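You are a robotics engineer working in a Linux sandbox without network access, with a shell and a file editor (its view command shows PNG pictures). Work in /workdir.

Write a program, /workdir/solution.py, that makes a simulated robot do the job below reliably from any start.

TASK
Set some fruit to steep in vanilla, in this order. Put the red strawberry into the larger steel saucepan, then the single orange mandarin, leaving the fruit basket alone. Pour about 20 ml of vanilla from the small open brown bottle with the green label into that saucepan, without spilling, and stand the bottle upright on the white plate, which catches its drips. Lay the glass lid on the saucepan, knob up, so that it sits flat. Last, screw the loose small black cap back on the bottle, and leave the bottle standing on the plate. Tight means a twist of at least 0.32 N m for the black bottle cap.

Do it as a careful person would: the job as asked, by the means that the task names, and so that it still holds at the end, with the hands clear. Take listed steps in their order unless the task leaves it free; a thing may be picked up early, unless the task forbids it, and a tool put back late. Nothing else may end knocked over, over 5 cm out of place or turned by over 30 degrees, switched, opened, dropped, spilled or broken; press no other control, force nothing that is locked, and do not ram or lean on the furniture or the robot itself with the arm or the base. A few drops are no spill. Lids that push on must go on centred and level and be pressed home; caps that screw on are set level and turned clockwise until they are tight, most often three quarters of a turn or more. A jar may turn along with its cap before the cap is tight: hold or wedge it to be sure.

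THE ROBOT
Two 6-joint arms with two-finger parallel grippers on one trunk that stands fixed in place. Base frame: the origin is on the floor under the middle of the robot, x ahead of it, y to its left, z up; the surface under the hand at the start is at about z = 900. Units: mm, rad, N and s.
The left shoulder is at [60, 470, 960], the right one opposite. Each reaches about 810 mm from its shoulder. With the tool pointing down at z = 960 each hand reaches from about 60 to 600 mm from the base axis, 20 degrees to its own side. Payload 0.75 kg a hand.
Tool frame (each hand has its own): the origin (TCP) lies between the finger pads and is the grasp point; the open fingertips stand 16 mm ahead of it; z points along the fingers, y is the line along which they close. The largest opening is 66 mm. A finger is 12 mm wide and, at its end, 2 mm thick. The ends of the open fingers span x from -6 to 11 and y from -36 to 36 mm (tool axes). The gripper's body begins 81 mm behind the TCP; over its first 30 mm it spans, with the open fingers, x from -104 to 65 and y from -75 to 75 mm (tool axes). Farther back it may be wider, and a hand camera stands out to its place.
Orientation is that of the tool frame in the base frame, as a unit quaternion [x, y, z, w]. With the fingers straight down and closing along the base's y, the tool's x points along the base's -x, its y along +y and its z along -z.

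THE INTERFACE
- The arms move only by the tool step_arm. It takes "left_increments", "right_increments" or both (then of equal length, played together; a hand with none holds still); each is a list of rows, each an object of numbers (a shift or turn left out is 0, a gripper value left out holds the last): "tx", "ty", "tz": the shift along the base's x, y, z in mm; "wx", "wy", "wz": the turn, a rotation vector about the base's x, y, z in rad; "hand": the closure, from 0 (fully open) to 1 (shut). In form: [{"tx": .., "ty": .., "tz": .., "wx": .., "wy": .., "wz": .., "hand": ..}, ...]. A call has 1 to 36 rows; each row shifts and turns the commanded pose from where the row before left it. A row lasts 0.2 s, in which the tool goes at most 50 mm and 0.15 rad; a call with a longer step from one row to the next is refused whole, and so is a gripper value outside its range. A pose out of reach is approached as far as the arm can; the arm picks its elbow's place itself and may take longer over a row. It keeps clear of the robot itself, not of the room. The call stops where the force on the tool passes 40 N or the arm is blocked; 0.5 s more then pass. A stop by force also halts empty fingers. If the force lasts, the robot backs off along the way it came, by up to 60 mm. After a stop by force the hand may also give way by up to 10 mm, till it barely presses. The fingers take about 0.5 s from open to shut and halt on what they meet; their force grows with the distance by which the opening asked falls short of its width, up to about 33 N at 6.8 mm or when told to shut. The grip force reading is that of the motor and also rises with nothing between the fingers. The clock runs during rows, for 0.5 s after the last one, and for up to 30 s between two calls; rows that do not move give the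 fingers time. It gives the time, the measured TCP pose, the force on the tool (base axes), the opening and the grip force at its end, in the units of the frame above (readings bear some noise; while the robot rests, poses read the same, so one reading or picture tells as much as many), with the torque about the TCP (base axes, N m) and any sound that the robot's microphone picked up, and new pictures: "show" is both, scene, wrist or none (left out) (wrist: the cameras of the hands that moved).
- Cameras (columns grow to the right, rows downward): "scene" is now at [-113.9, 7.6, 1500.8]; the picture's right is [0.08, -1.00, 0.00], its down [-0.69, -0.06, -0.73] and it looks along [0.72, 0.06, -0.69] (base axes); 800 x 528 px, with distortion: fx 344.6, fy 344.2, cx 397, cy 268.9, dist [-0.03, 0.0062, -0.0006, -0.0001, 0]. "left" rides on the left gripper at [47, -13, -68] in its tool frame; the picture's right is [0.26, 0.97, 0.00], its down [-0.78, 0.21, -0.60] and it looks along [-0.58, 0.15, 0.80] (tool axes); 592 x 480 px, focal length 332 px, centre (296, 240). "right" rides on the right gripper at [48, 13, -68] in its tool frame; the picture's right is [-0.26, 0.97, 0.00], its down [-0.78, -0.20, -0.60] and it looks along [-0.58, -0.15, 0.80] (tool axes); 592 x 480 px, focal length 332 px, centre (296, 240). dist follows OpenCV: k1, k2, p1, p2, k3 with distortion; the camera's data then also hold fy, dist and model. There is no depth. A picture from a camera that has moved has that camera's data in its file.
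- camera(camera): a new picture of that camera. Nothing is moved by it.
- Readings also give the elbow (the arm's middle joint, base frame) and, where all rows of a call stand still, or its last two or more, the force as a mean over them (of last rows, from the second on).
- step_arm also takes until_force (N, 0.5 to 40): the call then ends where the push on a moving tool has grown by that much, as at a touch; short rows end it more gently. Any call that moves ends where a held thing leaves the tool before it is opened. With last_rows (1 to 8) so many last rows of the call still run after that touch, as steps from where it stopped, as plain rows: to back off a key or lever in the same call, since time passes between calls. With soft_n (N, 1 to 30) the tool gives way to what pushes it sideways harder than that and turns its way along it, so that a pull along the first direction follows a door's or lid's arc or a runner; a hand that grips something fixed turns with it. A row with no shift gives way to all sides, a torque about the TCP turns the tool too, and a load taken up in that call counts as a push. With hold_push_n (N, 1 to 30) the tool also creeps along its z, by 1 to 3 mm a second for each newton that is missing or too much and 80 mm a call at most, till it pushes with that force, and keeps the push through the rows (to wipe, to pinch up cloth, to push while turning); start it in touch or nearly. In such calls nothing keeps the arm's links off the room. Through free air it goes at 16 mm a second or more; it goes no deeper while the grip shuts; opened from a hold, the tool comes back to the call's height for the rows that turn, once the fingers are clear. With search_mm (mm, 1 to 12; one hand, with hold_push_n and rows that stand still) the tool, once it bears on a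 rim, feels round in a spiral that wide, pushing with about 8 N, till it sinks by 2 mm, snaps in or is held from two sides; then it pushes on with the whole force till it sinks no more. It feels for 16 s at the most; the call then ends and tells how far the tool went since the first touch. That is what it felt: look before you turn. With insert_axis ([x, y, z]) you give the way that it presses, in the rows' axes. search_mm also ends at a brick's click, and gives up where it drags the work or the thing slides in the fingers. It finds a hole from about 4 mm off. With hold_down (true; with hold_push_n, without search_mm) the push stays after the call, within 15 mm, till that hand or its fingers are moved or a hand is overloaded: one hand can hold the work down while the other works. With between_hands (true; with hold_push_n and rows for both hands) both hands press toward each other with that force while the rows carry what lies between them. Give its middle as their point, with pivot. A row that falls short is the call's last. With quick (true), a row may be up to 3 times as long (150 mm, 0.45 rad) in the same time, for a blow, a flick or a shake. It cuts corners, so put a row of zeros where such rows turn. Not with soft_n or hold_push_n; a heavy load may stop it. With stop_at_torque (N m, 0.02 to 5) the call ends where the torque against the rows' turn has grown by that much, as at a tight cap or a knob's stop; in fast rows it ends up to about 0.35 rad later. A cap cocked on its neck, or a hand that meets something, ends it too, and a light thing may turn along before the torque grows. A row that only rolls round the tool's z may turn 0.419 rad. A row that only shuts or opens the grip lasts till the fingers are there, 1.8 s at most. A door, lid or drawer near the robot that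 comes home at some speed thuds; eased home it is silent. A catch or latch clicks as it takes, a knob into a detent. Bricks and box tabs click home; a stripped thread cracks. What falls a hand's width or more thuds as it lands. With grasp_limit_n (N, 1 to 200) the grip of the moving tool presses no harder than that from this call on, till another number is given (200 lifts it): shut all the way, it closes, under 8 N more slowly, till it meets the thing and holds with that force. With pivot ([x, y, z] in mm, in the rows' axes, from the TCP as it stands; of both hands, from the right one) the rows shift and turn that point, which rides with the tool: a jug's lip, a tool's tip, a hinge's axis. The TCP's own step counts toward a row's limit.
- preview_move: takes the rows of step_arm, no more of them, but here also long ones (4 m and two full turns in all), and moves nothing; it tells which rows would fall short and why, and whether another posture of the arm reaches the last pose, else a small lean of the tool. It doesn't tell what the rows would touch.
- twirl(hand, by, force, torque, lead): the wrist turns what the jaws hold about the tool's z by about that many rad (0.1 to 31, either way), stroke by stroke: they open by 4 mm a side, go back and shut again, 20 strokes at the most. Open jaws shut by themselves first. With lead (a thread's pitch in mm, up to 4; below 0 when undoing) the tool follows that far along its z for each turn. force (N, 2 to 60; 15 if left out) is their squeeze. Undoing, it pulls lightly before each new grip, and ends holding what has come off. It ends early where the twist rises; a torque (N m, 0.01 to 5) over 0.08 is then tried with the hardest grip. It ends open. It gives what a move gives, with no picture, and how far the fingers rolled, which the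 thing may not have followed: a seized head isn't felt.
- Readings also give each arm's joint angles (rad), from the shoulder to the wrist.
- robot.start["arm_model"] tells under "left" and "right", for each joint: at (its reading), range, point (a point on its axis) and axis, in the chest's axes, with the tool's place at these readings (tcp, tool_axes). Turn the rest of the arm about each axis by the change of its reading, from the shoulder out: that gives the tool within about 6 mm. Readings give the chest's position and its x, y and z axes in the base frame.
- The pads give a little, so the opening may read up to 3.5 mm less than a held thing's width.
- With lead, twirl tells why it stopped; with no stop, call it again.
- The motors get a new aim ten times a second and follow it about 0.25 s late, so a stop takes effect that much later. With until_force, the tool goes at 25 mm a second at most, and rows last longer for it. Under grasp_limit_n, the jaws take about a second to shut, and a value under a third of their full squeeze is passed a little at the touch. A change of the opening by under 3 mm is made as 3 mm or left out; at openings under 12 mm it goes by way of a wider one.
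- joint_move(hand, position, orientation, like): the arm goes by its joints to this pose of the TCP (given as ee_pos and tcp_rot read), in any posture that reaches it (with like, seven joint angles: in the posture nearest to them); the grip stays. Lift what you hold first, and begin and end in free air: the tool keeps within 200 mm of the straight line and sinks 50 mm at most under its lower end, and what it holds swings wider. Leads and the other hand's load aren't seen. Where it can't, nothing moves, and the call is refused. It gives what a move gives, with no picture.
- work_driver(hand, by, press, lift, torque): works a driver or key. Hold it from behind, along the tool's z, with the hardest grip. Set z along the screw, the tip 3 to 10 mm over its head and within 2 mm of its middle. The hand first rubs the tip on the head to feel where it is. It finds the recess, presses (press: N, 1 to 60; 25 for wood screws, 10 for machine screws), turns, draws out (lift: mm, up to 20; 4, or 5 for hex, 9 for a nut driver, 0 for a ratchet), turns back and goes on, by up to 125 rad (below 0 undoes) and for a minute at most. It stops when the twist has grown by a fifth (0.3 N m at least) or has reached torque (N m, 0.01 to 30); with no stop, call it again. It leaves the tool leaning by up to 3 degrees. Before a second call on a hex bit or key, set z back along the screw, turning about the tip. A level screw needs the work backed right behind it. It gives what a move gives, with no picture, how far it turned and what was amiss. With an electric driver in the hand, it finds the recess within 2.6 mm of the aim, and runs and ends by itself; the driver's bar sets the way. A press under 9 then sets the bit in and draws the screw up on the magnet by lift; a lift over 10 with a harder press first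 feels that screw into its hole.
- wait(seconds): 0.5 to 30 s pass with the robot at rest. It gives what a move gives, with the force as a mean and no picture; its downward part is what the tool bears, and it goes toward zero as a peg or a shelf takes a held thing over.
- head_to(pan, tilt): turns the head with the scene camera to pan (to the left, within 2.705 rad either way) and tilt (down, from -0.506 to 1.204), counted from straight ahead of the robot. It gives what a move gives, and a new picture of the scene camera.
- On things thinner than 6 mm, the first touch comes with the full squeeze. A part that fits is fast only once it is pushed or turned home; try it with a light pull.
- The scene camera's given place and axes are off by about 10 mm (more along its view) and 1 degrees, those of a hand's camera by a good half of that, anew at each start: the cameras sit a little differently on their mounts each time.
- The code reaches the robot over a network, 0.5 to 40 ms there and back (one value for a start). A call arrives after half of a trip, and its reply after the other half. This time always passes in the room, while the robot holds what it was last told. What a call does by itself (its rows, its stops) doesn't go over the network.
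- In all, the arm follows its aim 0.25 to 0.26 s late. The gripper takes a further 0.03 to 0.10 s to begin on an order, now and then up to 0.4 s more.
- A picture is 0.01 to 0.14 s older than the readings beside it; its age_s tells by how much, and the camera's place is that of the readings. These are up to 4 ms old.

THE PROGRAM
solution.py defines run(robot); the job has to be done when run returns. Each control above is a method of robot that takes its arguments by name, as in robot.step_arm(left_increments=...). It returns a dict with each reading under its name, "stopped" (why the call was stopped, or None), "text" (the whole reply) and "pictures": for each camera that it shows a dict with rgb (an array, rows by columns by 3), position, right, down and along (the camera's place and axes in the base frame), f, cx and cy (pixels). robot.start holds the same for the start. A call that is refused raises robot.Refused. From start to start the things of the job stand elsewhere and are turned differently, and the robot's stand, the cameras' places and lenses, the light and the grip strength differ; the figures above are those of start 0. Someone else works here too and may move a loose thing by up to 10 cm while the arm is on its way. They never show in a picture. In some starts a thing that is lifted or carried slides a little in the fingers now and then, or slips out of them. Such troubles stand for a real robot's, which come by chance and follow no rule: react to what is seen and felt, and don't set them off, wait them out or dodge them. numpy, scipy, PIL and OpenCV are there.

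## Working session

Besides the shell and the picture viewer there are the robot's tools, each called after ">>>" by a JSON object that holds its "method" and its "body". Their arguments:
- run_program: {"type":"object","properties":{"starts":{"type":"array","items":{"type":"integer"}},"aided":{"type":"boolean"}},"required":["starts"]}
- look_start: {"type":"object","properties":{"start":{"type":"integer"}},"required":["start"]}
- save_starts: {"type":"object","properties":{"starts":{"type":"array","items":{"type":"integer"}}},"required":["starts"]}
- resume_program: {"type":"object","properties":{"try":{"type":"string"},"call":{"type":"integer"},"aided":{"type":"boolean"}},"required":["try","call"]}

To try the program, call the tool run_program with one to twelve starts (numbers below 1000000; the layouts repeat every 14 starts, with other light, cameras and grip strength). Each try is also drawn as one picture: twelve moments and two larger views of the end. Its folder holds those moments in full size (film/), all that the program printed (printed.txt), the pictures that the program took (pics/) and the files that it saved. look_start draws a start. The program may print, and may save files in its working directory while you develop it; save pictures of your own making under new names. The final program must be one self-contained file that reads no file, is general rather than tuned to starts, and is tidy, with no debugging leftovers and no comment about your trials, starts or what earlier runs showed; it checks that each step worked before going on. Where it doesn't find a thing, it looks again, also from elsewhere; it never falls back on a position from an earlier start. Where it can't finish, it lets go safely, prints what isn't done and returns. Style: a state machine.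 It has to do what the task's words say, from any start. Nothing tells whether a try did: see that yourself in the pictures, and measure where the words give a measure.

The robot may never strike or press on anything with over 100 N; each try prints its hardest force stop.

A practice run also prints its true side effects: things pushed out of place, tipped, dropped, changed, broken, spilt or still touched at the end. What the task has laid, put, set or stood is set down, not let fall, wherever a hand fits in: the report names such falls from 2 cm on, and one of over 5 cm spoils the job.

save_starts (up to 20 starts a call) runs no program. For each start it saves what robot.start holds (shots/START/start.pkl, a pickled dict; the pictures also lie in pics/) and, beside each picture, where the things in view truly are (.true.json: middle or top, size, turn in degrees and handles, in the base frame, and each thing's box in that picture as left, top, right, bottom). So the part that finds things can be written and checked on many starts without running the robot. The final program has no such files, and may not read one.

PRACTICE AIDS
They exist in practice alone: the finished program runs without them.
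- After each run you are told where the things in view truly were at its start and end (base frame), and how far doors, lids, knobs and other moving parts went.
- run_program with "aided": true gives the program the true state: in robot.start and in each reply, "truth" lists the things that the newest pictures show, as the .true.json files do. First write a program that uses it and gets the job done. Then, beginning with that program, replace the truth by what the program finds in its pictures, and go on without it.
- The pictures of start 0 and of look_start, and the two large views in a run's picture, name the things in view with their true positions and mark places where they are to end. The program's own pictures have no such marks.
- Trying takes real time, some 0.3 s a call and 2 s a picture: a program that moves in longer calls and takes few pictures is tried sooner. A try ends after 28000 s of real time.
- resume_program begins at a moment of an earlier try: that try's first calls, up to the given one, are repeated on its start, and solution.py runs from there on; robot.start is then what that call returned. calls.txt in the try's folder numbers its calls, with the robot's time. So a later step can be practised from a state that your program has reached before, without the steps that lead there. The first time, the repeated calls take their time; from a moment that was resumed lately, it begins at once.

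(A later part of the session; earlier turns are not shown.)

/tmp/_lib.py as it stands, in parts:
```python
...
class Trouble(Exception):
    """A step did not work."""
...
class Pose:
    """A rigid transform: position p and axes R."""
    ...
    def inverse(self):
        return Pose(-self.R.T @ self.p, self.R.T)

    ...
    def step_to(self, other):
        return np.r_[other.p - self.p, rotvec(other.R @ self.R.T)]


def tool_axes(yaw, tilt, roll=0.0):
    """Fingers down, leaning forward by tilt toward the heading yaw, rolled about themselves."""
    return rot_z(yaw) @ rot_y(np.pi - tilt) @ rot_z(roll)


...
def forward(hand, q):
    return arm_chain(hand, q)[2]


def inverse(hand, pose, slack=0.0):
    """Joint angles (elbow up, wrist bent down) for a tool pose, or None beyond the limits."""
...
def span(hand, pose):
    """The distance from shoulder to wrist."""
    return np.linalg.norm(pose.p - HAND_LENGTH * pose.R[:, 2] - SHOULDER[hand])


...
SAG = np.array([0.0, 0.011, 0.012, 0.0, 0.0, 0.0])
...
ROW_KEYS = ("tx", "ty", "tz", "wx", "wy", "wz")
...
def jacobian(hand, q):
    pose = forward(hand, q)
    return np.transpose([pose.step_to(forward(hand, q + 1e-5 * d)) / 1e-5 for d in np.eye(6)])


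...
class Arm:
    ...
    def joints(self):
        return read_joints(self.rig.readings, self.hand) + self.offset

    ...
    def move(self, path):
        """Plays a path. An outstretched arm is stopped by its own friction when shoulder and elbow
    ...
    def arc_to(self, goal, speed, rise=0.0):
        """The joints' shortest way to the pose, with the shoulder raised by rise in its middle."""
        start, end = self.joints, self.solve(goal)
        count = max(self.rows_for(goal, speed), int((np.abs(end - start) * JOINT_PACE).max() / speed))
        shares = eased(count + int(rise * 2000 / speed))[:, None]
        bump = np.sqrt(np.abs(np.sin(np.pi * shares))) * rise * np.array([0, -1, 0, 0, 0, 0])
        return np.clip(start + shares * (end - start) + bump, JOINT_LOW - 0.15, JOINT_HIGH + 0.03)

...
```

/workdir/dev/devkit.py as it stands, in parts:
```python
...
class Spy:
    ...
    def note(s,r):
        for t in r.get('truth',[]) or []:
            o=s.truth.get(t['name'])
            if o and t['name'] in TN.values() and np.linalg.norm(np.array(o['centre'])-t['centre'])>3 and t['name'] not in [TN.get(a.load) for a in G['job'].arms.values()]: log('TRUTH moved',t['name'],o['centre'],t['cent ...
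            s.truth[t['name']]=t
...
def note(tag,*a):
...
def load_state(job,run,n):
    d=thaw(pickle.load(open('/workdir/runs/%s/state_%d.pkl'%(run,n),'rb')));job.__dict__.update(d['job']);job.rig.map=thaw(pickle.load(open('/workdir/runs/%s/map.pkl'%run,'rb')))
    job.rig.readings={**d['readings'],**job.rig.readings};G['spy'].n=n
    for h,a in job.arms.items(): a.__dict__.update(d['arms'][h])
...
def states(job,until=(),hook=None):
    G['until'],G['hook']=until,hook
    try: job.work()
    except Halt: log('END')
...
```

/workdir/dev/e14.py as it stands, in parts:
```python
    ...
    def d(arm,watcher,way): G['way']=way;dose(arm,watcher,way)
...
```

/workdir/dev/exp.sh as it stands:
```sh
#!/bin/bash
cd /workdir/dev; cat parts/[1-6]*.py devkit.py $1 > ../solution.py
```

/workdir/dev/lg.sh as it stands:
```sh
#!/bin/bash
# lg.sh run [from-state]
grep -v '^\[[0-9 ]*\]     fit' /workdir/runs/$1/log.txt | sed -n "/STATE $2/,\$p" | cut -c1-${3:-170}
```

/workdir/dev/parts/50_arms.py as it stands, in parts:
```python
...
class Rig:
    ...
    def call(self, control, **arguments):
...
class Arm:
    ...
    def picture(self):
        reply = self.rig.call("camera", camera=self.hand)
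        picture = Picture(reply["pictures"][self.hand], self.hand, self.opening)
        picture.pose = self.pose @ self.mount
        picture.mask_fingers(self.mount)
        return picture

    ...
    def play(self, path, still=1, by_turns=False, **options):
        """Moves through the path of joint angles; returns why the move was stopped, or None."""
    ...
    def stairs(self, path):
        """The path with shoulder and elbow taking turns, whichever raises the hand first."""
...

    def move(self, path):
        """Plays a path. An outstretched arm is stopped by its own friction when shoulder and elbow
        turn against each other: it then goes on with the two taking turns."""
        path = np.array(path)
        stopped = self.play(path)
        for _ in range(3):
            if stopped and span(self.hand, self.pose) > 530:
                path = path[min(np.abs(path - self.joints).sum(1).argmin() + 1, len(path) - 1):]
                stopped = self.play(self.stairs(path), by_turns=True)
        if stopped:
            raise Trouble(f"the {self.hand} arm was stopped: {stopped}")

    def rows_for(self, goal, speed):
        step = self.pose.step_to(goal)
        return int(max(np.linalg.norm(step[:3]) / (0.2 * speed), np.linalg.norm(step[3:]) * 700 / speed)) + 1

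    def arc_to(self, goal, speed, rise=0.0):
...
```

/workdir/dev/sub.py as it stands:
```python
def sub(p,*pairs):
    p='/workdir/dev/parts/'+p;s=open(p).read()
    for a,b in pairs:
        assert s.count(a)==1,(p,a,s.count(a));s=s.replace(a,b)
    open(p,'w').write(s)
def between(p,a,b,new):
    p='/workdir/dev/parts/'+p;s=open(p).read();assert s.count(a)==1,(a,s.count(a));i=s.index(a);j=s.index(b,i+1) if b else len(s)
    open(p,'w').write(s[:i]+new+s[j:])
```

View /tmp/a.png

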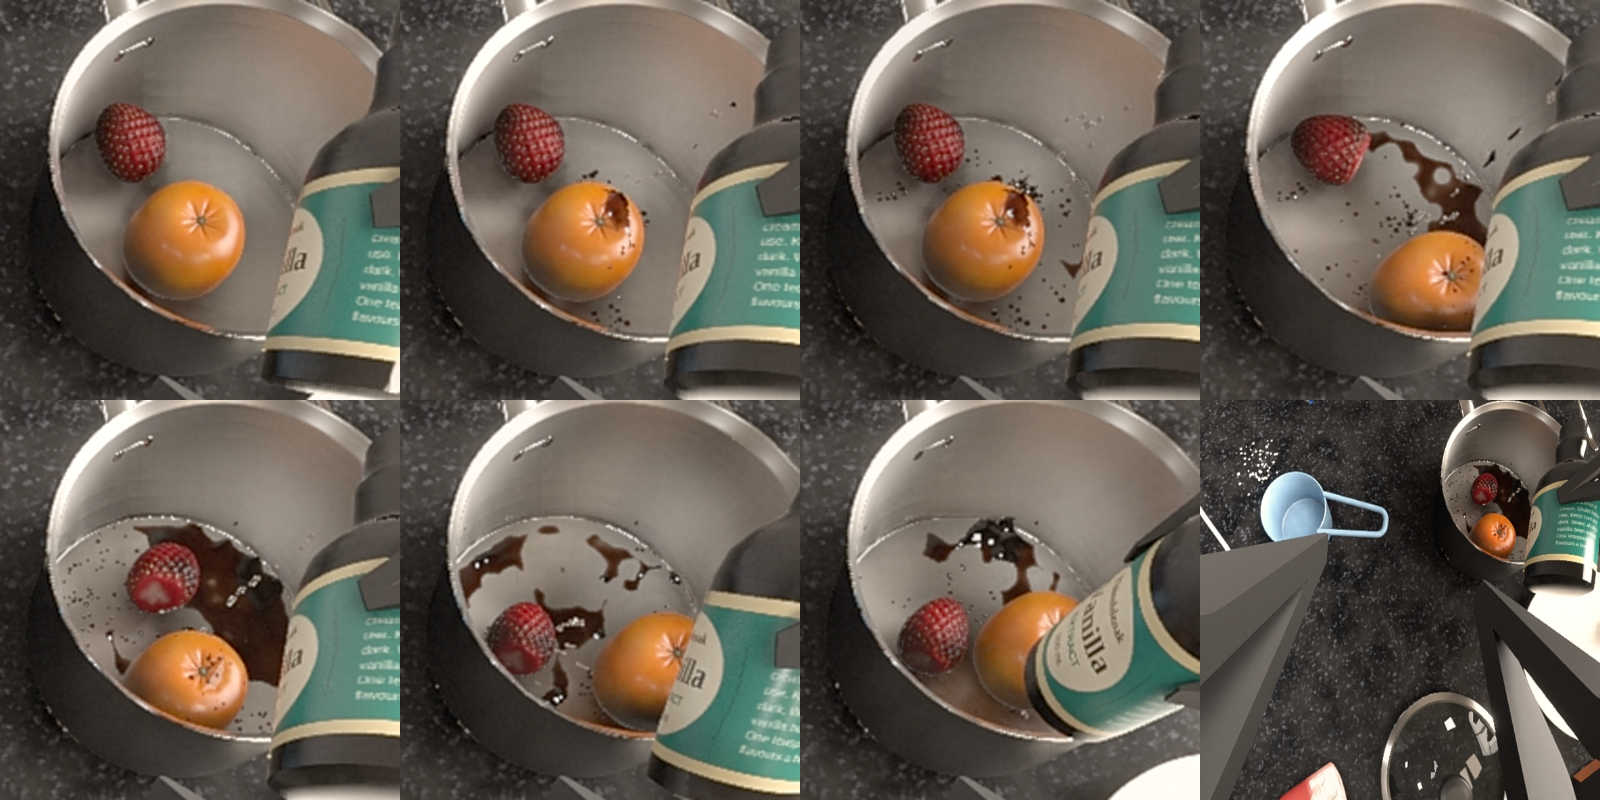

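```bash
cd /workdir/dev; cat parts/10_geometry.py; sed -n 86,95p ../runs/022_start3/calls.txt | cut -c1-300
```

```text
import copy

import cv2
import numpy as np
from scipy.ndimage import map_coordinates
from scipy.optimize import least_squares
from scipy.spatial import cKDTree
from scipy.spatial.transform import Rotation

# ----------------------------------------------------------------------------------------------
# Geometry and kinematics (mm, rad)
# ----------------------------------------------------------------------------------------------

HANDS = ("right", "left")
INWARD = {"right": 1.0, "left": -1.0}
OTHER = {"right": "left", "left": "right"}
SHOULDER = {"right": np.array([60.0, -470.0, 960.0]), "left": np.array([60.0, 470.0, 960.0])}
UPPER_ARM, FOREARM, HAND_LENGTH, UPPER_BEND = 305.9, 300.0, 199.7, 0.1965
JOINT_LOW = np.array([-3.0, -1.75, 0.42, -3.0, -1.78, -3.02])
JOINT_HIGH = np.array([3.0, 1.17, 3.0, 3.0, 2.16, 3.02])
FULL_SPAN = UPPER_ARM + FOREARM - 7
MAX_OPENING = 66.0
COUNTER = 900.0
UP = np.array([0.0, 0.0, 1.0])


class Trouble(Exception):
    """A step did not work."""


def unit(v):
    return v / np.linalg.norm(v, axis=-1, keepdims=True)


def rot(vector):
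    return Rotation.from_rotvec(vector).as_matrix()


def rotvec(matrix):
    return Rotation.from_matrix(matrix).as_rotvec()


def rot_y(a):
    return np.array([[np.cos(a), 0, np.sin(a)], [0, 1, 0], [-np.sin(a), 0, np.cos(a)]])


def rot_z(a):
    return np.array([[np.cos(a), -np.sin(a), 0], [np.sin(a), np.cos(a), 0], [0, 0, 1]])


def heading(a):
    return np.array([np.cos(a), np.sin(a), 0.0])


def at_height(point, z):
    return np.array([point[0], point[1], z], float)


def flat_distance(a, b):
    return np.linalg.norm(np.asarray(a)[..., :2] - np.asarray(b)[..., :2], axis=-1)


def angle_between(a, b):
    return np.arccos(np.clip(unit(a) @ unit(b), -1, 1))


class Pose:
    """A rigid transform: position p and axes R."""

    def __init__(self, p=(0.0, 0.0, 0.0), R=np.eye(3)):
        self.p, self.R = np.array(p, float), np.array(R, float)

    def __matmul__(self, other):
        return Pose(self.p + self.R @ other.p, self.R @ other.R)

    def inverse(self):
        return Pose(-self.R.T @ self.p, self.R.T)

    def place(self, points):
        return np.asarray(points, float) @ self.R.T + self.p

    def local(self, points):
        return (np.asarray(points, float) - self.p) @ self.R

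    def shifted(self, offset):
        return Pose(self.p + offset, self.R)

    def nudged(self, step):
        """Shifted by step[:3] and turned about its own origin by step[3:]."""
        return Pose(self.p + step[:3], rot(step[3:]) @ self.R)

    def turned(self, vector, pivot):
        return Pose(pivot + rot(vector) @ (self.p - pivot), rot(vector) @ self.R)

    def step_to(self, other):
        return np.r_[other.p - self.p, rotvec(other.R @ self.R.T)]


def tool_axes(yaw, tilt, roll=0.0):
    """Fingers down, leaning forward by tilt toward the heading yaw, rolled about themselves."""
    return rot_z(yaw) @ rot_y(np.pi - tilt) @ rot_z(roll)


def bearing(hand, point):
    """The heading from a shoulder to a point."""
    return np.arctan2(point[1] - SHOULDER[hand][1], point[0] - SHOULDER[hand][0])


def polar_pose(hand, yaw, radius, z, tilt, roll=0.0):
    return Pose(at_height(SHOULDER[hand] + radius * heading(yaw), z), tool_axes(yaw, tilt, roll))


def arm_chain(hand, q):
    """Elbow, wrist and tool pose at the joint angles q."""
    elbow = SHOULDER[hand] + UPPER_ARM * (rot_z(q[0]) @ rot_y(q[1] + UPPER_BEND))[:, 2]
    forearm = rot_z(q[0]) @ rot_y(q[1] + q[2])
    wrist = elbow + FOREARM * forearm[:, 2]
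    axes = forearm @ rot_z(q[3]) @ rot_y(q[4]) @ rot_z(q[5])
    return elbow, wrist, Pose(wrist + HAND_LENGTH * axes[:, 2], axes)


def forward(hand, q):
    return arm_chain(hand, q)[2]


def inverse(hand, pose, slack=0.0):
    """Joint angles (elbow up, wrist bent down) for a tool pose, or None beyond the limits."""
    wrist = pose.p - HAND_LENGTH * pose.R[:, 2] - SHOULDER[hand]
    length = np.linalg.norm(wrist)
    if not 100 < length < UPPER_ARM + FOREARM:
        return None
    yaw = np.arctan2(wrist[1], wrist[0])
    lean = np.arctan2(np.hypot(wrist[0], wrist[1]), wrist[2])
    upper = lean - np.arccos((UPPER_ARM**2 + length**2 - FOREARM**2) / (2 * UPPER_ARM * length))
    fore = lean + np.arccos((FOREARM**2 + length**2 - UPPER_ARM**2) / (2 * FOREARM * length))
    W = (rot_z(yaw) @ rot_y(fore)).T @ pose.R
    q = np.array([yaw, upper - UPPER_BEND, fore - upper + UPPER_BEND, np.arctan2(W[1, 2], W[0, 2]),
                  np.arccos(np.clip(W[2, 2], -1, 1)), np.arctan2(W[2, 1], -W[2, 0])])
    margin = slack * np.array([0.03, 0.03, 0.15, 0.03, 0.03, 0.03])
    return q if np.all((q > JOINT_LOW - margin) & (q < JOINT_HIGH + margin)) else None


def span(hand, pose):
    """The distance from shoulder to wrist."""
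    return np.linalg.norm(pose.p - HAND_LENGTH * pose.R[:, 2] - SHOULDER[hand])


def read_joints(reply, hand):
    q = np.array(reply[hand + "_joint angles"], float)[[0, 1, 3, 4, 5, 6]]
    return q * np.where([1, 0, 0, 1, 0, 1], INWARD[hand], 1.0)


86 134.9 s step_arm
87 137.4 s step_arm
88 139.0 s step_arm
89 141.0 s step_arm
90 142.7 s step_arm
91 144.5 s step_arm
92 146.0 s step_arm
```

```bash
cd /workdir/dev; cat > e17.py <<'E'
def body(job,spy):
    arm=job.arms['left'];h='left'
    q0=np.array([-0.3,0.95,0.50,0,0.75,0.0])
    arm.move(arm.arc_to(forward(h,q0),200))
    cmd=[None]
    def go(d,n=1,still=2,tag=''):
        a=cmd[0];b=a+np.array([0,d[0],d[1],0,0,0])/1000
        qs=np.linspace(a,b,n+1);ps=[forward(h,q) for q in qs]
        rows=[dict(zip(ROW_KEYS,map(float,x.step_to(y)))) for x,y in zip(ps,ps[1:])]+[{}]*still
        r=spy.step_arm(left_increments=rows);job.rig.readings.update(r)
        cmd[0]=arm.joints if r['stopped'] else b
        show(str(d)+tag+(' STOP '+r['stopped'][8:18] if r['stopped'] else ''))
    def show(tag):
        r=job.rig.readings;J=jacobian(h,arm.joints);W=np.r_[np.array(r['left_contact_force'])/1000,r['left_moment']]
        print('%-22s err %s tau %s F %s span %.0f'%(tag,(1000*(cmd[0]-arm.joints))[1:3],np.round((J.T@W)[1:3],2).tolist(),np.array(r['left_contact_force']),span(h,arm.pose)))
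    cmd[0]=arm.joints+arm.wound-SAG;show('start')
    go((-20,0));go((-20,0));go((-20,0));go((-60,0),4);go((0,5));go((0,-5));go((0,-5));go((0,-5));go((0,-5))
    go((20,0));go((20,0));go((20,0));go((60,0),4);go((0,5));go((0,5));go((0,5));go((0,5));go((0,-10));go((-130,0),6);go((130,0),6);go((-130,0),12);go((20,0));go((0,100),4);go((0,-100),4)
E
./exp.sh e17.py
```

```text
(no output)
```

>>> {"method": "run_program", "body": {"starts": [3], "aided": true}}

```text
start 3: the program ran to its end; ended at 39 s after 25 calls; force stops 2, the hardest at 40 N; side effects: none; picture: runs/023_start3/film.png
truly, at the start (base frame, mm): strawberry middle [320.0, -243.0, 922.0], turned -131.0 degrees; saucepan middle [693.0, 30.0, 949.0], turned 0.0 degrees; mandarin middle [566.0, 181.0, 923.0], turned 89.0 degrees; vanilla extract bottle middle [500.0, -159.0, 962.0], turned 170.0 degrees; side plate middle [395.0, -10.0, 910.0], turned -90.0 degrees; saucepan lid middle [371.0, 237.0, 929.0], turned 81.0 degrees; silicone spatula middle [430.0, 500.0, 906.0], turned -90.0 degrees; ramekin middle [650.0, -410.0, 923.0], turned -90.0 degrees; hob power key middle [644.0, 505.0, 903.0], slid to -0.0 (shut 0.0, open 2.0); hob plus key middle [644.0, 542.0, 903.0], slid to -0.0 (shut 0.0, open 2.0); hob minus key middle [644.0, 570.0, 903.0], slid to -0.0 (shut 0.0, open 2.0)
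truly, at the end (base frame, mm): strawberry middle [320.0, -243.0, 922.0], turned -131.0 degrees; saucepan middle [693.0, 30.0, 949.0], turned 0.0 degrees; mandarin middle [566.0, 181.0, 923.0], turned 89.0 degrees; vanilla extract bottle middle [500.0, -159.0, 962.0], turned 170.0 degrees; side plate middle [395.0, -10.0, 910.0], turned -90.0 degrees; saucepan lid middle [371.0, 237.0, 929.0], turned 81.0 degrees; measuring cup middle [704.0, 253.0, 928.0], turned -125.0 degrees; lid middle [930.0, 200.0, 1031.0], turned -65.0 degrees; double cream carton middle [930.0, 200.0, 966.0], turned -65.0 degrees; mixer cord middle [780.0, 534.0, 909.0]; hob power key middle [644.0, 505.0, 903.0], slid to -0.0 (shut 0.0, open 2.0); measuring jug middle [1000.0, 30.0, 972.0], turned -110.0 degrees; hob plus key middle [644.0, 542.0, 903.0], slid to -0.0 (shut 0.0, open 2.0); hob minus key middle [644.0, 570.0, 903.0], slid to -0.0 (shut 0.0, open 2.0); mixer plug middle [1138.0, 320.0, 1030.0], turned -90.0 degrees; back right ring key middle [644.0, 607.0, 903.0], slid to -0.0 (shut 0.0, open 2.0)
truly, parts that move: hob power key slides from 0 (shut) to 2 (open) mm: -0 at the start, -0 to -0 on the way, -0 at the end; hob plus key slides from 0 (shut) to 2 (open) mm: -0 at the start, -0 to -0 on the way, -0 at the end; hob minus key slides from 0 (shut) to 2 (open) mm: -0 at the start, -0 to -0 on the way, -0 at the end; top baking drawer slides from 0 (shut) to 380 (open) mm: 0 at the start, 0 to 0 on the way, 0 at the end; back right ring key slides from 0 (shut) to 2 (open) mm: -0 at the start, -0 to -0 on the way, -0 at the end
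start                  err [ 11.6 -17.5] tau [-2.39, -0.98] F [-3.3  1.6  3.5] span 601
(-20, 0)               err [ -8.4 -10.5] tau [3.64, 4.46] F [-22.1   7.4  -6.7] span 601
(-20, 0)               err [-30.4 -11.5] tau [4.05, 2.59] F [ 0.2  1.  -5.2] span 601
(-20, 0)               err [-47.4   5.5] tau [6.07, 3.95] F [-3.7  0.4 -9. ] span 602
(-60, 0)               err [-53.4  30.5] tau [-0.94, -4.03] F [ 36.  -10.7   6.7] span 603
(0, 5)                 err [-51.4  35.5] tau [2.98, 0.88] F [ 9.5 -2.6 -2.9] span 603
(0, -5)                err [-53.4  28.5] tau [-0.95, -4.08] F [ 36.6 -10.3   6.8] span 602
(0, -5)                err [-49.4  33.5] tau [5.3, 4.08] F [-8.7  4.  -9. ] span 603
(0, -5)                err [-49.4  27.5] tau [-0.69, -3.74] F [ 34.9 -11.1   6.6] span 603
(0, -5)                err [-47.4  20.5] tau [4.06, 1.98] F [ 5.6 -1.1 -4.8] span 603
(20, 0)                err [-29.4  20.5] tau [-1.92, -3.42] F [23.8 -8.3  6.7] span 603
(20, 0)                err [-7.4  8.5] tau [1.79, 3.04] F [-19.7   6.4  -5.5] span 602
(20, 0)                err [5.6 9.5] tau [-3.65, -2.61] F [ 4.6 -0.9  6. ] span 602
(60, 0)                err [ 32.6 -51.5] tau [-1.15, 0.91] F [-14.2   5.8   0.7] span 600
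(0, 5)                 err [ 16.6 -30.5] tau [0.99, 2.83] F [-21.8   7.4  -3.1] span 601
(0, 5)                 err [ 16.6 -29.5] tau [-0.78, 0.42] F [-9.4  3.2  0.1] span 601
(0, 5)                 err [ 14.6 -41.5] tau [-1.79, -1.8] F [ 7.  -0.5  2.8] span 600
(0, 5)                 err [ 14.6 -29.5] tau [-3.52, -3.7] F [15.3 -5.5  6.1] span 600
(0, -10)               err [ 12.6 -37.5] tau [-2.65, -3.11] F [15.  -4.3  4.8] span 600
(-130, 0)              err [-47.4   2.5] tau [6.42, 3.87] F [ 0.2  0.8 -9.3] span 602
(130, 0)               err [ 28.6 -42.5] tau [0.55, 2.72] F [-22.8   8.1  -2.7] span 600
(-130, 0) STOP in row 14  err [0. 0.] tau [-1.78, -3.64] F [25.4 -8.3  6.6] span 601
(20, 0)                err [ 9. 32.] tau [2.24, 4.47] F [-31.4  10.7  -8.1] span 602
(0, 100) STOP in row 6 ( err [0. 0.] tau [-2.19, -4.53] F [26.  -9.1  4.5] span 596
(0, -100)              err [ 0. 32.] tau [1.74, 4.4] F [-31.4   9.3  -5.8] span 602
sim 39 s, real 33 s
```

```bash
cd /workdir/dev; cat > e17.py <<'E'
def body(job,spy):
  arm=job.arms['left'];h='left'
  for q2 in (0.7,0.62,0.57,0.53):
    q0=np.array([-0.3,0.95-(q2-0.5)/2,q2,0,0.75,0.0])
    arm.move(arm.arc_to(forward(h,q0),200))
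    cmd=[None]
    def go(d,n=1,still=2,tag=''):
        a=cmd[0];b=a+np.array([0,d[0],d[1],0,0,0])/1000
        qs=np.linspace(a,b,n+1);ps=[forward(h,q) for q in qs]
        rows=[dict(zip(ROW_KEYS,map(float,x.step_to(y)))) for x,y in zip(ps,ps[1:])]+[{}]*still
        r=spy.step_arm(left_increments=rows);job.rig.readings.update(r)
        cmd[0]=arm.joints if r['stopped'] else b
        show(str(d)+tag+(' STOP '+r['stopped'][8:18] if r['stopped'] else ''))
        ex=[l for l in r['text'].split('\n') if not l.startswith(('left_','right_','chest','head','time'))]
        if 'short' in r['text'] or 'reach' in r['text']: print(ex)
    def show(tag):
        r=job.rig.readings;J=jacobian(h,arm.joints);W=np.r_[np.array(r['left_contact_force'])/1000,r['left_moment']]
        print('%-12s err %s tau %s F %.0f q2 %.3f'%(tag,(1000*(cmd[0]-arm.joints))[1:3].round(),np.round((J.T@W)[1:3],1).tolist(),r['left_contact_force'][0],arm.joints[2]))
    cmd[0]=arm.joints+arm.wound-SAG;show('start')
    go((-40,0));go((-90,0),5);go((0,0));go((0,0));go((130,0),6);go((0,0));go((0,0))
E
./exp.sh e17.py
```

```text
(no output)
```

>>> {"method": "run_program", "body": {"starts": [3], "aided": true}}

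```text
start 3: the program ran to its end; ended at 44 s after 32 calls; force stops 3, the hardest at 40 N; side effects: full cup is still touched; picture: runs/024_start3/film.png
truly, at the start (base frame, mm): strawberry middle [320.0, -243.0, 922.0], turned -131.0 degrees; saucepan middle [693.0, 30.0, 949.0], turned 0.0 degrees; mandarin middle [566.0, 181.0, 923.0], turned 89.0 degrees; vanilla extract bottle middle [500.0, -159.0, 962.0], turned 170.0 degrees; side plate middle [395.0, -10.0, 910.0], turned -90.0 degrees; saucepan lid middle [371.0, 237.0, 929.0], turned 81.0 degrees; silicone spatula middle [430.0, 500.0, 906.0], turned -90.0 degrees; ramekin middle [650.0, -410.0, 923.0], turned -90.0 degrees; hob power key middle [644.0, 505.0, 903.0], slid to -0.0 (shut 0.0, open 2.0); hob plus key middle [644.0, 542.0, 903.0], slid to -0.0 (shut 0.0, open 2.0); hob minus key middle [644.0, 570.0, 903.0], slid to -0.0 (shut 0.0, open 2.0)
truly, at the end (base frame, mm): strawberry middle [320.0, -243.0, 922.0], turned -131.0 degrees; saucepan middle [693.0, 30.0, 949.0], turned 0.0 degrees; mandarin middle [566.0, 181.0, 923.0], turned 89.0 degrees; vanilla extract bottle middle [500.0, -159.0, 962.0], turned 170.0 degrees; side plate middle [395.0, -10.0, 910.0], turned -90.0 degrees; saucepan lid middle [371.0, 237.0, 929.0], turned 81.0 degrees; measuring cup middle [725.0, 273.0, 924.0], turned -136.0 degrees; double cream carton middle [930.0, 200.0, 966.0], turned -65.0 degrees; lid middle [930.0, 200.0, 1031.0], turned -65.0 degrees; mixer cord middle [780.0, 534.0, 909.0]; hob power key middle [644.0, 505.0, 903.0], slid to -0.0 (shut 0.0, open 2.0); hob plus key middle [644.0, 542.0, 903.0], slid to -0.0 (shut 0.0, open 2.0); measuring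 jug middle [1000.0, 30.0, 972.0], turned -110.0 degrees; hob minus key middle [644.0, 570.0, 903.0], slid to -0.0 (shut 0.0, open 2.0); top baking drawer middle [495.0, 365.0, 756.0], slid to 0.0 (shut 0.0, open 380.0); back right ring key middle [644.0, 607.0, 903.0], slid to -0.0 (shut 0.0, open 2.0)
truly, parts that move: hob power key slides from 0 (shut) to 2 (open) mm: -0 at the start, -0 to -0 on the way, -0 at the end; hob plus key slides from 0 (shut) to 2 (open) mm: -0 at the start, -0 to -0 on the way, -0 at the end; hob minus key slides from 0 (shut) to 2 (open) mm: -0 at the start, -0 to -0 on the way, -0 at the end; top baking drawer slides from 0 (shut) to 380 (open) mm: 0 at the start, 0 to 0 on the way, 0 at the end; back right ring key slides from 0 (shut) to 2 (open) mm: -0 at the start, -0 to -0 on the way, -0 at the end
start        err [ 11. -17.] tau [0.9, 4.4] F -24 q2 0.677
(-40, 0)     err [-29. -12.] tau [5.8, 5.3] F -12 q2 0.672
(-90, 0)     err [-61.  32.] tau [3.6, 0.2] F 15 q2 0.628
(0, 0)       err [-59.  33.] tau [2.8, -0.5] F 16 q2 0.627
(0, 0)       err [-59.  33.] tau [2.2, -0.7] F 15 q2 0.627
(130, 0) STOP in row 2 ( err [0. 0.] tau [-0.7, -1.3] F 6 q2 0.634
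(0, 0)       err [0. 0.] tau [3.8, 5.3] F -22 q2 0.634
(0, 0)       err [0. 0.] tau [3.0, 4.3] F -18 q2 0.634
start        err [ 11. -17.] tau [0.5, 3.0] F -19 q2 0.641
(-40, 0)     err [-29.  -6.] tau [3.2, 2.5] F -4 q2 0.630
(-90, 0) STOP in row 4 ( err [0. 0.] tau [0.6, 3.1] F -21 q2 0.625
(0, 0)       err [0. 0.] tau [0.2, 2.4] F -17 q2 0.625
(0, 0)       err [-2.  0.] tau [0.0, 2.2] F -17 q2 0.625
(130, 0)     err [ 23. -19.] tau [-4.3, -1.7] F -6 q2 0.644
(0, 0)       err [ 23. -19.] tau [-4.8, -1.9] F -6 q2 0.644
(0, 0)       err [ 22. -19.] tau [-3.9, -1.5] F -6 q2 0.644
start        err [-33. -17.] tau [6.8, 4.3] F -2 q2 0.585
(-40, 0)     err [-33.  -6.] tau [2.3, -1.4] F 23 q2 0.574
(-90, 0)     err [-57.  29.] tau [4.2, 1.1] F 13 q2 0.538
(0, 0)       err [-55.  31.] tau [3.8, 0.9] F 13 q2 0.536
(0, 0)       err [-55.  31.] tau [3.7, 0.8] F 13 q2 0.536
(130, 0)     err [14.  4.] tau [-2.5, -0.4] F -9 q2 0.564
(0, 0)       err [12.  4.] tau [-1.4, 0.3] F -9 q2 0.564
(0, 0)       err [12.  4.] tau [-2.2, -0.2] F -9 q2 0.564
start        err [ 12. -17.] tau [2.2, 5.3] F -34 q2 0.511
(-40, 0)     err [-30. -19.] tau [3.8, 2.0] F 3 q2 0.513
(-90, 0) STOP in row 3 ( err [0. 0.] tau [3.4, 5.6] F -31 q2 0.515
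(0, 0)       err [-2.  2.] tau [2.5, 5.1] F -32 q2 0.513
(0, 0)       err [-2.  4.] tau [2.7, 4.9] F -29 q2 0.511
(130, 0)     err [ 65. -12.] tau [-8.9, -2.1] F -26 q2 0.527
(0, 0)       err [ 65. -12.] tau [-9.9, -3.0] F -23 q2 0.527
(0, 0)       err [ 65. -10.] tau [-9.5, -2.9] F -21 q2 0.525
sim 44 s, real 46 s
```

```bash
cd /workdir/dev; cat > e17.py <<'E'
def body(job,spy):
  arm=job.arms['left'];h='left'
  def meas(): r=job.rig.readings;return Pose(r['left_ee_pos'],Rotation.from_quat(r['left_tcp_rot']).as_matrix())
  aim=[Pose([300,470,1160],tool_axes(0,0))]
  def show(tag):
        r=job.rig.readings;J=jacobian(h,arm.joints);W=np.r_[np.array(r['left_contact_force'])/1000,r['left_moment']]
        qa=inverse(h,aim[0],3);qm=inverse(h,meas(),3)
        print('%-12s err %s ik-q %s tau %s F %.0f q2 %.3f'%(tag,(1000*(qa-arm.joints))[[1,2,4]].round(),(1000*(qm-arm.joints))[[1,2,4]].round(),np.round((J.T@W)[1:3],1).tolist(),r['left_contact_force'][0],arm.joints[2]))
  def to(b,n,tag,still=2):
        ps=[aim[0]]+[forward(h,q) for q in np.linspace(inverse(h,aim[0],3),b,n+1)[1:]]
        rows=[dict(zip(ROW_KEYS,map(float,x.step_to(y)))) for x,y in zip(ps,ps[1:])]+[{}]*still
        r=spy.step_arm(left_increments=rows);job.rig.readings.update(r)
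        aim[0]=meas() if r['stopped'] else ps[-1]
        show(tag+(' STOP '+r['stopped'][8:18] if r['stopped'] else ''))
        if 'short' in r['text'] or 'reach' in r['text']: print([l for l in r['text'].split('\n') if not l.startswith(('left_','right_','chest','head','time'))])
  show('init')
  for q2 in (0.7,0.58,0.52):
    q0=np.array([-0.3,0.8-(q2-0.5)/2,q2,0,0.75,0.0])
    to(q0,22 if q2==0.7 else 5,'start')
    d=np.array([0,1,0,0,0,0])/1000
    to(q0-40*d,1,'-40');to(q0-130*d,5,'-130');to(q0-220*d,5,'-220');to(q0-130*d,5,'-130');to(q0,6,'0')
E
./exp.sh e17.py
```

```text
(no output)
```

>>> {"method": "run_program", "body": {"starts": [3], "aided": true}}

```text
start 3: the program ran to its end; ended at 36 s after 18 calls; force stops 3, the hardest at 40 N; side effects: none; picture: runs/025_start3/film.png
truly, at the start (base frame, mm): strawberry middle [320.0, -243.0, 922.0], turned -131.0 degrees; saucepan middle [693.0, 30.0, 949.0], turned 0.0 degrees; mandarin middle [566.0, 181.0, 923.0], turned 89.0 degrees; vanilla extract bottle middle [500.0, -159.0, 962.0], turned 170.0 degrees; side plate middle [395.0, -10.0, 910.0], turned -90.0 degrees; saucepan lid middle [371.0, 237.0, 929.0], turned 81.0 degrees; silicone spatula middle [430.0, 500.0, 906.0], turned -90.0 degrees; ramekin middle [650.0, -410.0, 923.0], turned -90.0 degrees; hob power key middle [644.0, 505.0, 903.0], slid to -0.0 (shut 0.0, open 2.0); hob plus key middle [644.0, 542.0, 903.0], slid to -0.0 (shut 0.0, open 2.0); hob minus key middle [644.0, 570.0, 903.0], slid to -0.0 (shut 0.0, open 2.0)
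truly, at the end (base frame, mm): strawberry middle [320.0, -243.0, 922.0], turned -131.0 degrees; saucepan middle [693.0, 30.0, 949.0], turned 0.0 degrees; mandarin middle [566.0, 181.0, 923.0], turned 89.0 degrees; vanilla extract bottle middle [500.0, -159.0, 962.0], turned 170.0 degrees; side plate middle [395.0, -10.0, 910.0], turned -90.0 degrees; saucepan lid middle [371.0, 237.0, 929.0], turned 81.0 degrees; measuring cup middle [704.0, 253.0, 928.0], turned -125.0 degrees; lid middle [930.0, 200.0, 1031.0], turned -65.0 degrees; double cream carton middle [930.0, 200.0, 966.0], turned -65.0 degrees; hob power key middle [644.0, 505.0, 903.0], slid to -0.0 (shut 0.0, open 2.0); mixer cord middle [780.0, 534.0, 909.0]; hob plus key middle [644.0, 542.0, 903.0], slid to -0.0 (shut 0.0, open 2.0); measuring jug middle [1000.0, 30.0, 972.0], turned -110.0 degrees; hob minus key middle [644.0, 570.0, 903.0], slid to -0.0 (shut 0.0, open 2.0); mixer plug middle [1138.0, 320.0, 1030.0], turned -90.0 degrees; back right ring key middle [644.0, 607.0, 903.0], slid to -0.0 (shut 0.0, open 2.0)
truly, parts that move: hob power key slides from 0 (shut) to 2 (open) mm: -0 at the start, -0 to -0 on the way, -0 at the end; hob plus key slides from 0 (shut) to 2 (open) mm: -0 at the start, -0 to -0 on the way, -0 at the end; hob minus key slides from 0 (shut) to 2 (open) mm: -0 at the start, -0 to -0 on the way, -0 at the end; back right ring key slides from 0 (shut) to 2 (open) mm: -0 at the start, -0 to -0 on the way, -0 at the end
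init         err [-3. -3. -1.] ik-q [-0.  1.  0.] tau [0.0, -0.1] F 0 q2 1.585
start        err [ -3. -23.   0.] ik-q [-2.  4. -5.] tau [2.2, 6.4] F -30 q2 0.723
-40          err [-43. -21.   3.] ik-q [-1.  1. -2.] tau [3.6, 2.0] F 4 q2 0.721
-130         err [-55. -10.   1.] ik-q [-2.  4. -4.] tau [4.1, 1.5] F 9 q2 0.710
-220 STOP in row 6 ( err [-1.  4. -2.] ik-q [-1.  4. -2.] tau [-2.5, -1.7] F 1 q2 0.707
-130         err [ 6. -7.  5.] ik-q [-3.  5. -3.] tau [1.9, 5.5] F -27 q2 0.707
0            err [ 18. -12.   3.] ik-q [ 2. -3.  2.] tau [-3.5, -2.2] F -0 q2 0.712
start        err [ 11. -19.   1.] ik-q [-1.  1. -1.] tau [2.1, 5.3] F -29 q2 0.599
-40          err [-29.  -3.  -2.] ik-q [-1.  2. -0.] tau [5.5, 5.1] F -12 q2 0.583
-130         err [-56.  27. -20.] ik-q [-1.  3. -1.] tau [6.5, 4.4] F -2 q2 0.553
-220 STOP in row 6 ( err [-1.  1.  1.] ik-q [-1.  1.  1.] tau [2.6, 5.1] F -26 q2 0.550
-130         err [ 23. -20.  19.] ik-q [-1.  5. -3.] tau [-0.1, 2.1] F -16 q2 0.600
0            err [ 41. -45.  26.] ik-q [-1.  1. -1.] tau [-3.3, -1.9] F -1 q2 0.625
start        err [ 43. -63.  26.] ik-q [ 1. -3.  2.] tau [1.0, 3.5] F -22 q2 0.583
-40 STOP in row 3 ( err [-0. -2.  1.] ik-q [-0. -2.  1.] tau [4.8, 6.7] F -28 q2 0.593
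-130         err [-66.  73. -35.] ik-q [-1. -1.  2.] tau [5.1, 4.1] F -8 q2 0.447
-220         err [-71.  71. -28.] ik-q [-5.  8. -6.] tau [1.6, -1.3] F 22 q2 0.449
-130         err [ -7.  33. -14.] ik-q [-3.  4. -2.] tau [-1.4, 0.4] F -11 q2 0.487
0            err [ 22. -16.  15.] ik-q [-3.  8. -5.] tau [-4.3, -3.9] F 10 q2 0.536
sim 36 s, real 28 s
```

```bash
cd /workdir/dev; cat > /tmp/ed.py <<'E'
from sub import *
between('50_arms.py','    def move(self, path):','    def rows_for','''    def move(self, path):
        """Plays a path. An outstretched arm is often stopped by its own friction: it then goes on,
        with shoulder and elbow taking turns, for as long as that gets it further."""
        path, in_vain = np.array(path), 0
        stopped = self.play(path)
        while stopped:
            if span(self.hand, self.pose) < 530 or in_vain > 2:
                raise Trouble(f"the {self.hand} arm was stopped: {stopped}")
            gaps = np.abs(path - self.joints).sum(1)
            if gaps[-1] < 0.03:
                return
            in_vain += gaps.argmin() == 0 or len(path) == 1
            path = path[min(gaps.argmin() + 1, len(path) - 1):]
            stopped = self.play(self.stairs(path), by_turns=True)

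''')
E
PYTHONPATH=. python /tmp/ed.py
cat > e18.py <<'E'
def body(job,spy):
    load_state(job,'022_start31',198)
    for k in range(3):
        job.rig.call('wait',seconds=2);note('keep','after',job.arms['left'].picture())
    states(job)
E
./exp.sh e18.py
```

```text
(no output)
```

>>> {"method": "resume_program", "body": {"try": "022_start31", "call": 198, "aided": true}}

```text
start 31: the program ran to its end; ended at 561 s after 216 calls; force stops 9, the hardest at 40 N; side effects: none; picture: runs/026_start31/film.png
truly, at the start (base frame, mm): strawberry middle [320.0, -243.0, 922.0], turned -131.0 degrees; saucepan middle [693.0, 30.0, 949.0], turned 0.0 degrees; mandarin middle [566.0, 181.0, 923.0], turned 89.0 degrees; vanilla extract bottle middle [500.0, -159.0, 962.0], turned 170.0 degrees; side plate middle [395.0, -10.0, 910.0], turned -90.0 degrees; saucepan lid middle [371.0, 237.0, 929.0], turned 81.0 degrees; silicone spatula middle [430.0, 500.0, 906.0], turned -90.0 degrees; black bottle cap middle [395.0, -62.0, 914.0], turned -90.0 degrees
truly, at the end (base frame, mm): saucepan middle [693.0, 30.0, 949.0], turned 0.0 degrees; mandarin middle [653.0, 10.0, 934.0], turned 137.0 degrees; vanilla extract bottle middle [394.0, -10.0, 968.0], turned 167.0 degrees; side plate middle [395.0, -10.0, 910.0], turned -90.0 degrees; saucepan lid middle [610.0, 29.0, 1016.0], turned 2.0 degrees; silicone spatula middle [430.0, 500.0, 906.0], turned -90.0 degrees; ramekin middle [650.0, -410.0, 923.0], turned -90.0 degrees; top baking drawer middle [495.0, 365.0, 756.0], slid to 0.0 (shut 0.0, open 380.0); black bottle cap middle [394.0, -10.0, 1025.0], turned 163.0 degrees; whisk middle [730.0, -290.0, 927.0], turned 3.0 degrees
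truly, parts that move: hob power key slides from 0 (shut) to 2 (open) mm: -0 at the start, -0 to -0 on the way, -0 at the end; hob plus key slides from 0 (shut) to 2 (open) mm: -0 at the start, -0 to -0 on the way, -0 at the end; hob minus key slides from 0 (shut) to 2 (open) mm: -0 at the start, -0 to -0 on the way, -0 at the end; back right ring key slides from 0 (shut) to 2 (open) mm: -0 at the start, -0 to -0 on the way, -0 at the end; top baking drawer slides from 0 (shut) to 380 (open) mm: 0 at the start, 0 to 0 on the way, 0 at the end; front right ring key slides from 0 (shut) to 2 (open) mm: -0 at the start, -0 to -0 on the way, -0 at the end; dial turns from 0 (shut) to 355 (open) degrees: 0 at the start, 0 to 0 on the way, 0 at the end; back left ring key slides from 0 (shut) to 2 (open) mm: -0 at the start, -0 to -0 on the way, -0 at the end
seat_cap: the bottle's mouth is not to be seen
seat_cap: the cap does not go onto the neck
Done, with about 25 ml poured.
sim 561 s, real 1249 s
```

```bash
cd /workdir/dev; ./lg.sh 026_start31 stand_bottle 190 | grep -v 'settled\|TRUTH moved \(straw\|manda\)'
```

```text
[204 289] STATE stand_bottle
[206 295]   sight plate [393.6 -14.3 900. ] truth ([395.0, -10.0, 910.0], 0) [1120]
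[207 295]   sight cap [393.6 -66.5 906. ] truth ([395.0, -62.0, 914.0], 0) [1423]
[211 303]   hold bottle w46.9 [ 0.1  0.1 -0.1] [-0.  0.  0.] 0.68 0.64 False ([369.0, 17.0, 990.0], 0)
[213 306]   lowered bottle [ 0.  -0.7 -0.6] [-0.4  0.2  0.1]
[216 309]   align bottle False [-1.3  0.4 -1.1] [-0.   0.2  0.1] 0.84 0.62 ([367.0, 20.0, 968.0], 0)
[216 309] STATE take_lid
[219 316]   sight lid [370.3 232.8 900. ] truth ([371.0, 237.0, 929.0], 0) [1790]
[222 321]   align lid True [ 0.6  1.8 -0.9] [-0.   0.3  0.1] 0.79 1.00 ([371.0, 237.0, 929.0], 0)
[225 324]   align lid True [-0.6 -1.1 -0.4] [-0.   0.1  0. ] 0.80 1.00 ([371.0, 237.0, 929.0], 0)
[227 326]   took lid left w39.4 tilt 55 [-0.9  0.3  1. ] [-0.2  0.1  0.2]
[229 328]   hold lid w39.4 [-0.2  0.2 -0.1] [-0.1 -0.   0.1] 0.73 0.76 True ([369.0, 239.0, 944.0], 1)
[229 328] STATE lay_lid
[232 334]   sight pan [608.3  25.  900. ] truth ([693.0, 30.0, 949.0], 0) [1979]
[234 339]   lid seen [-3.2 -1.9 98.1] [-0.4  1.2  0. ] 0.80 0.62 ([608.0, 28.0, 1028.0], 2)
[241 346]   lid seen [  1.7  -0.4 100.4] [-0.1 -0.1  0. ] 0.90 0.63 ([612.0, 29.0, 1030.0], 0)
[243 348] STOP stopped in row 1 (left hand): the force on the tool passed its limit at 40 N (the readings are  spans [575, 582]
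[248 352]   lid seen [  1.    0.6 101.1] [ 0. -0.  0.] 0.89 0.62 ([612.0, 30.0, 1031.0], 0)
[254 357]   lid seen [ 0.5  0.5 98. ] [ 0.1 -0.   0. ] 0.92 0.62 ([611.0, 30.0, 1028.0], 0)
[255 359] STOP stopped in row 4 (left hand): the force on the tool passed its limit at 40 N (the readings are  spans [575, 581]
[256 360]   lowered lid [-1.3  0.6 -4.3] [ 0.6  0.3 -0.2]
[257 360]   lid seen [ 2.3 -2.2 93.3] [-1.1 -1.6  0. ] 0.77 0.62 ([612.0, 28.0, 1023.0], 2)
[258 360]   lid seen [ 2.3 -2.2 93. ] [-1.  -1.5  0. ] 0.82 0.62 ([612.0, 28.0, 1022.0], 2)
[265 368]   lid seen [-1.7 -2.4 97.8] [-0.4  0.1  0. ] 0.94 0.61 ([609.0, 27.0, 1027.0], 1)
[272 374]   lid seen [-1.  -0.2 97.1] [ 0.2 -0.1  0. ] 0.85 0.61 ([609.0, 29.0, 1027.0], 0)
[273 376]   lowered lid [0.5 0.7 1. ] [ 0.1 -0.1  0.1]
[274 376]   lid seen [-0.1 -1.1 86.3] [-0.  -0.1  0. ] 0.91 0.61 ([610.0, 29.0, 1016.0], 0)
[275 378] STOP stopped in row 3 (left hand): the force on the tool passed its limit at 40 N (the readings are  spans [575, 577]
[278 381]   lid seen [-0.  -1.  86.2] [-0.  0.  0.] 0.91 0.91 ([610.0, 29.0, 1016.0], 0)
[278 381] STATE take_cap
[281 392]   sight cap [393.6 -65.7 906. ] truth ([395.0, -62.0, 914.0], 0) [1590]
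[284 398]   align cap True [-0.5 -0.8 -0.6] [-0.1  0.  -0. ] 1.00 1.00 ([395.0, -62.0, 914.0], 0)
[287 401]   align cap True [0.3 0.1 0.2] [ 0. -0. -0.] 1.00 1.00 ([395.0, -62.0, 914.0], 0)
[289 406]   took cap right w26.0 tilt 0 [0.5 0.1 3.3] [ 0.5 -0.4 -0.3]
[291 407]   hold cap w25.7 [-0.4 -0.1  0.2] [-0.  -0.1  0. ] 1.00 0.54 True ([395.0, -62.0, 937.0], 1)
[291 407] STATE hold_bottle
[294 416]   sight plate [393.6 -14.2 900. ] truth ([395.0, -10.0, 910.0], 0) [1346]
[296 418]   sight bottle [365.4  15.7 906. ] truth ([367.0, 20.0, 968.0], 0) [1237]
[298 423]   align bottle False [ 6.   3.7 -0.6] [ 1.1 -0.8  0.7] 1.07 0.62 ([367.0, 20.0, 968.0], 0)
[303 428]   align bottle False [-0.5  0.3 -1.7] [-1.   0.4  0. ] 0.99 0.55 ([367.0, 20.0, 968.0], 0)
[306 431]   took bottle left w47.1 tilt 75 [ 0.7  0.4 -0.3] [ 0.1  0.  -0.2]
[307 431]   hold bottle w47.1 [-0.3  0.   0.8] [ 0.  -0.4 -0. ] 0.85 0.62 False ([367.0, 20.0, 968.0], 0)
[309 435]   shifted [370.5 -46.2 906. ] [371.1 -44.9 906.7]
[309 435] STATE seat_cap
[313 443]   mouth [ 368.6  -48.3 1029.2] [ 0.5  0.4 -0.2] 0.34 2.00 ([372.0, -44.0, 968.0], 1)
[313 443] TROUBLE seat_cap the bottle's mouth is not to be seen
[313 443] STATE recover
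[314 445] STATE seat_cap
[318 448]   mouth [ 368.7  -48.7 1029.7] [ 0.1  0.2 -0.8] 0.38 2.00 ([371.0, -44.0, 968.0], 1)
[319 448]   hold cap w25.7 [-0.1  0.1  0.4] [-0.  -0.1  0. ] 0.92 0.52 True ([360.0, -24.0, 1069.0], 7)
[329 458]   hold cap w25.7 [ 0.9 -0.  -0.8] [ 0.  0. -0.] 0.52 0.54 True ([370.0, -45.0, 1038.0], 3)
[330 458]   seating [ 0.9 -0.1  0.6] cap-bottle [-1.  0. 70.] tilts 3 1 yaws 66.0 167.0 b [371.0, -45.0, 968.0]
[332 460]   hold cap w25.7 [ 3.6  0.7 -4.1] [-0.1 -0.2  0. ] 0.83 0.50 True ([372.0, -44.0, 1028.0], 0)
[333 460]   seating [-1.6 -0.1 -7.1] cap-bottle [ 0.  0. 60.] tilts 0 0 yaws 65.0 167.0 b [372.0, -44.0, 968.0]
[335 462]   hold cap w25.7 [ 0.7  0.  -0.8] [-0.  -0.1  0. ] 0.74 0.50 True ([372.0, -44.0, 1027.0], 0)
[336 462]   seating [-1.4 -0.1 -7.2] cap-bottle [ 0.  0. 59.] tilts 0 0 yaws 65.0 167.0 b [372.0, -44.0, 968.0]
[336 462] TROUBLE seat_cap the cap does not go onto the neck
[336 462] STATE recover
[337 464] STOP stopped in row 5 (right hand): the force on the tool passed its limit at 40 N (the readings are spans [586, 526]
[338 465] STATE seat_cap
[342 468]   mouth [ 370.5  -47.  1031.9] [ 0.3  1.5 -0.1] 0.40 2.00 ([373.0, -44.0, 970.0], 1)
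[343 468]   hold cap w25.7 [-2.6 -0.6  4.6] [ 0. -0.  0.] 0.96 0.54 True ([364.0, -22.0, 1059.0], 5)
[354 481]   hold cap w25.7 [ 2.3  0.3 -2.1] [-0.   0.1 -0. ] 0.50 0.52 True ([372.0, -41.0, 1038.0], 1)
[355 481]   seating [ 1.8  0.8 -1.6] cap-bottle [ 0.  3. 70.] tilts 1 1 yaws 65.0 167.0 b [372.0, -44.0, 968.0]
[357 483]   hold cap w25.7 [ 2.4  0.5 -2.7] [ 0.  0. -0.] 0.46 0.52 True ([372.0, -41.0, 1037.0], 5)
[358 483]   seating [ 2.   0.9 -3.1] cap-bottle [ 0.  3. 69.] tilts 5 0 yaws 65.0 167.0 b [372.0, -44.0, 968.0]
[360 485]   hold cap w26.0 [ 2.6  0.4 -5.6] [-0.  -0.2  0. ] 0.74 0.50 True ([373.0, -43.0, 1028.0], 0)
[361 485]   seating [  0.3  -0.5 -15.6] cap-bottle [ 0.  1. 60.] tilts 0 0 yaws 64.0 167.0 b [373.0, -44.0, 968.0]
[362 487] STATE tighten_cap
[369 497]   stroke q5 0.41 w 25.5 twist 0.00 -> 0.06 cap-bottle [ 0.  0. 59.] tilts 1 0 yaws -4.0 167.0 b [372.0, -44.0, 968.0] False
[375 506]   stroke q5 0.41 w 25.5 twist 0.00 -> 0.10 cap-bottle [ 0.  0. 59.] tilts 0 0 yaws -73.0 167.0 b [371.0, -45.0, 969.0] False
[382 516]   stroke q5 0.41 w 25.7 twist 0.00 -> 0.05 cap-bottle [-1.  1. 57.] tilts 1 0 yaws -141.0 167.0 b [372.0, -45.0, 968.0] False
[388 525] STOP stopped in row 11 (right hand): the torque grew by the amount asked; the commanded pose is now  spans [595, 526]
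[389 525]   stroke q5 0.17 w 25.3 twist 0.00 -> -0.30 cap-bottle [ 0.  1. 57.] tilts 1 1 yaws 165.0 167.0 b [371.0, -46.0, 970.0] True
[391 526]   stroke q5 0.17 w 25.3 twist 0.00 -> -0.10 cap-bottle [ 0.  1. 57.] tilts 1 1 yaws 165.0 167.0 b [371.0, -46.0, 970.0] False
[393 528]   stroke q5 0.18 w 25.3 twist 0.00 -> 0.10 cap-bottle [ 1.  1. 56.] tilts 1 1 yaws 165.0 167.0 b [370.0, -46.0, 970.0] False
[395 529]   stroke q5 0.19 w 25.3 twist 0.00 -> 0.35 cap-bottle [ 0.  1. 56.] tilts 1 1 yaws 164.0 167.0 b [370.0, -47.0, 971.0] False
[397 530]   stroke q5 0.20 w 25.3 twist 0.00 -> 0.51 cap-bottle [ 0.  0. 57.] tilts 1 0 yaws 164.0 167.0 b [370.0, -45.0, 968.0] False
[399 532]   stroke q5 0.22 w 25.3 twist 0.00 -> 0.48 cap-bottle [ 0.  1. 57.] tilts 1 1 yaws 163.0 167.0 b [370.0, -46.0, 970.0] False
[401 533]   stroke q5 0.24 w 25.3 twist 0.00 -> 0.57 cap-bottle [ 0.  1. 57.] tilts 1 1 yaws 162.0 167.0 b [370.0, -45.0, 968.0] False
[401 533] STATE leave_bottle
[405 542] TRUTH moved black bottle cap [371.0, -45.0, 1025.0] [397.0, -11.0, 1033.0] 1 tcp [array([ 356. , -426.8, 1168. ]), array([370.9, -44.1, 972.5])]
[407 545] TRUTH moved black bottle cap [395.0, -10.0, 1033.0] [394.0, -9.0, 1025.0] 1 tcp [array([ 355.3, -426.9, 1167.8]), array([395.6,  -9.7, 979.8])]
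[407 545]   shifted [392.2 -13.4 906.3] [393.6 -14.2 906. ]
[409 548] STATE inspect
[412 556]   sight bottle [392. -14. 906.] truth ([394.0, -10.0, 968.0], 0) [998]
```

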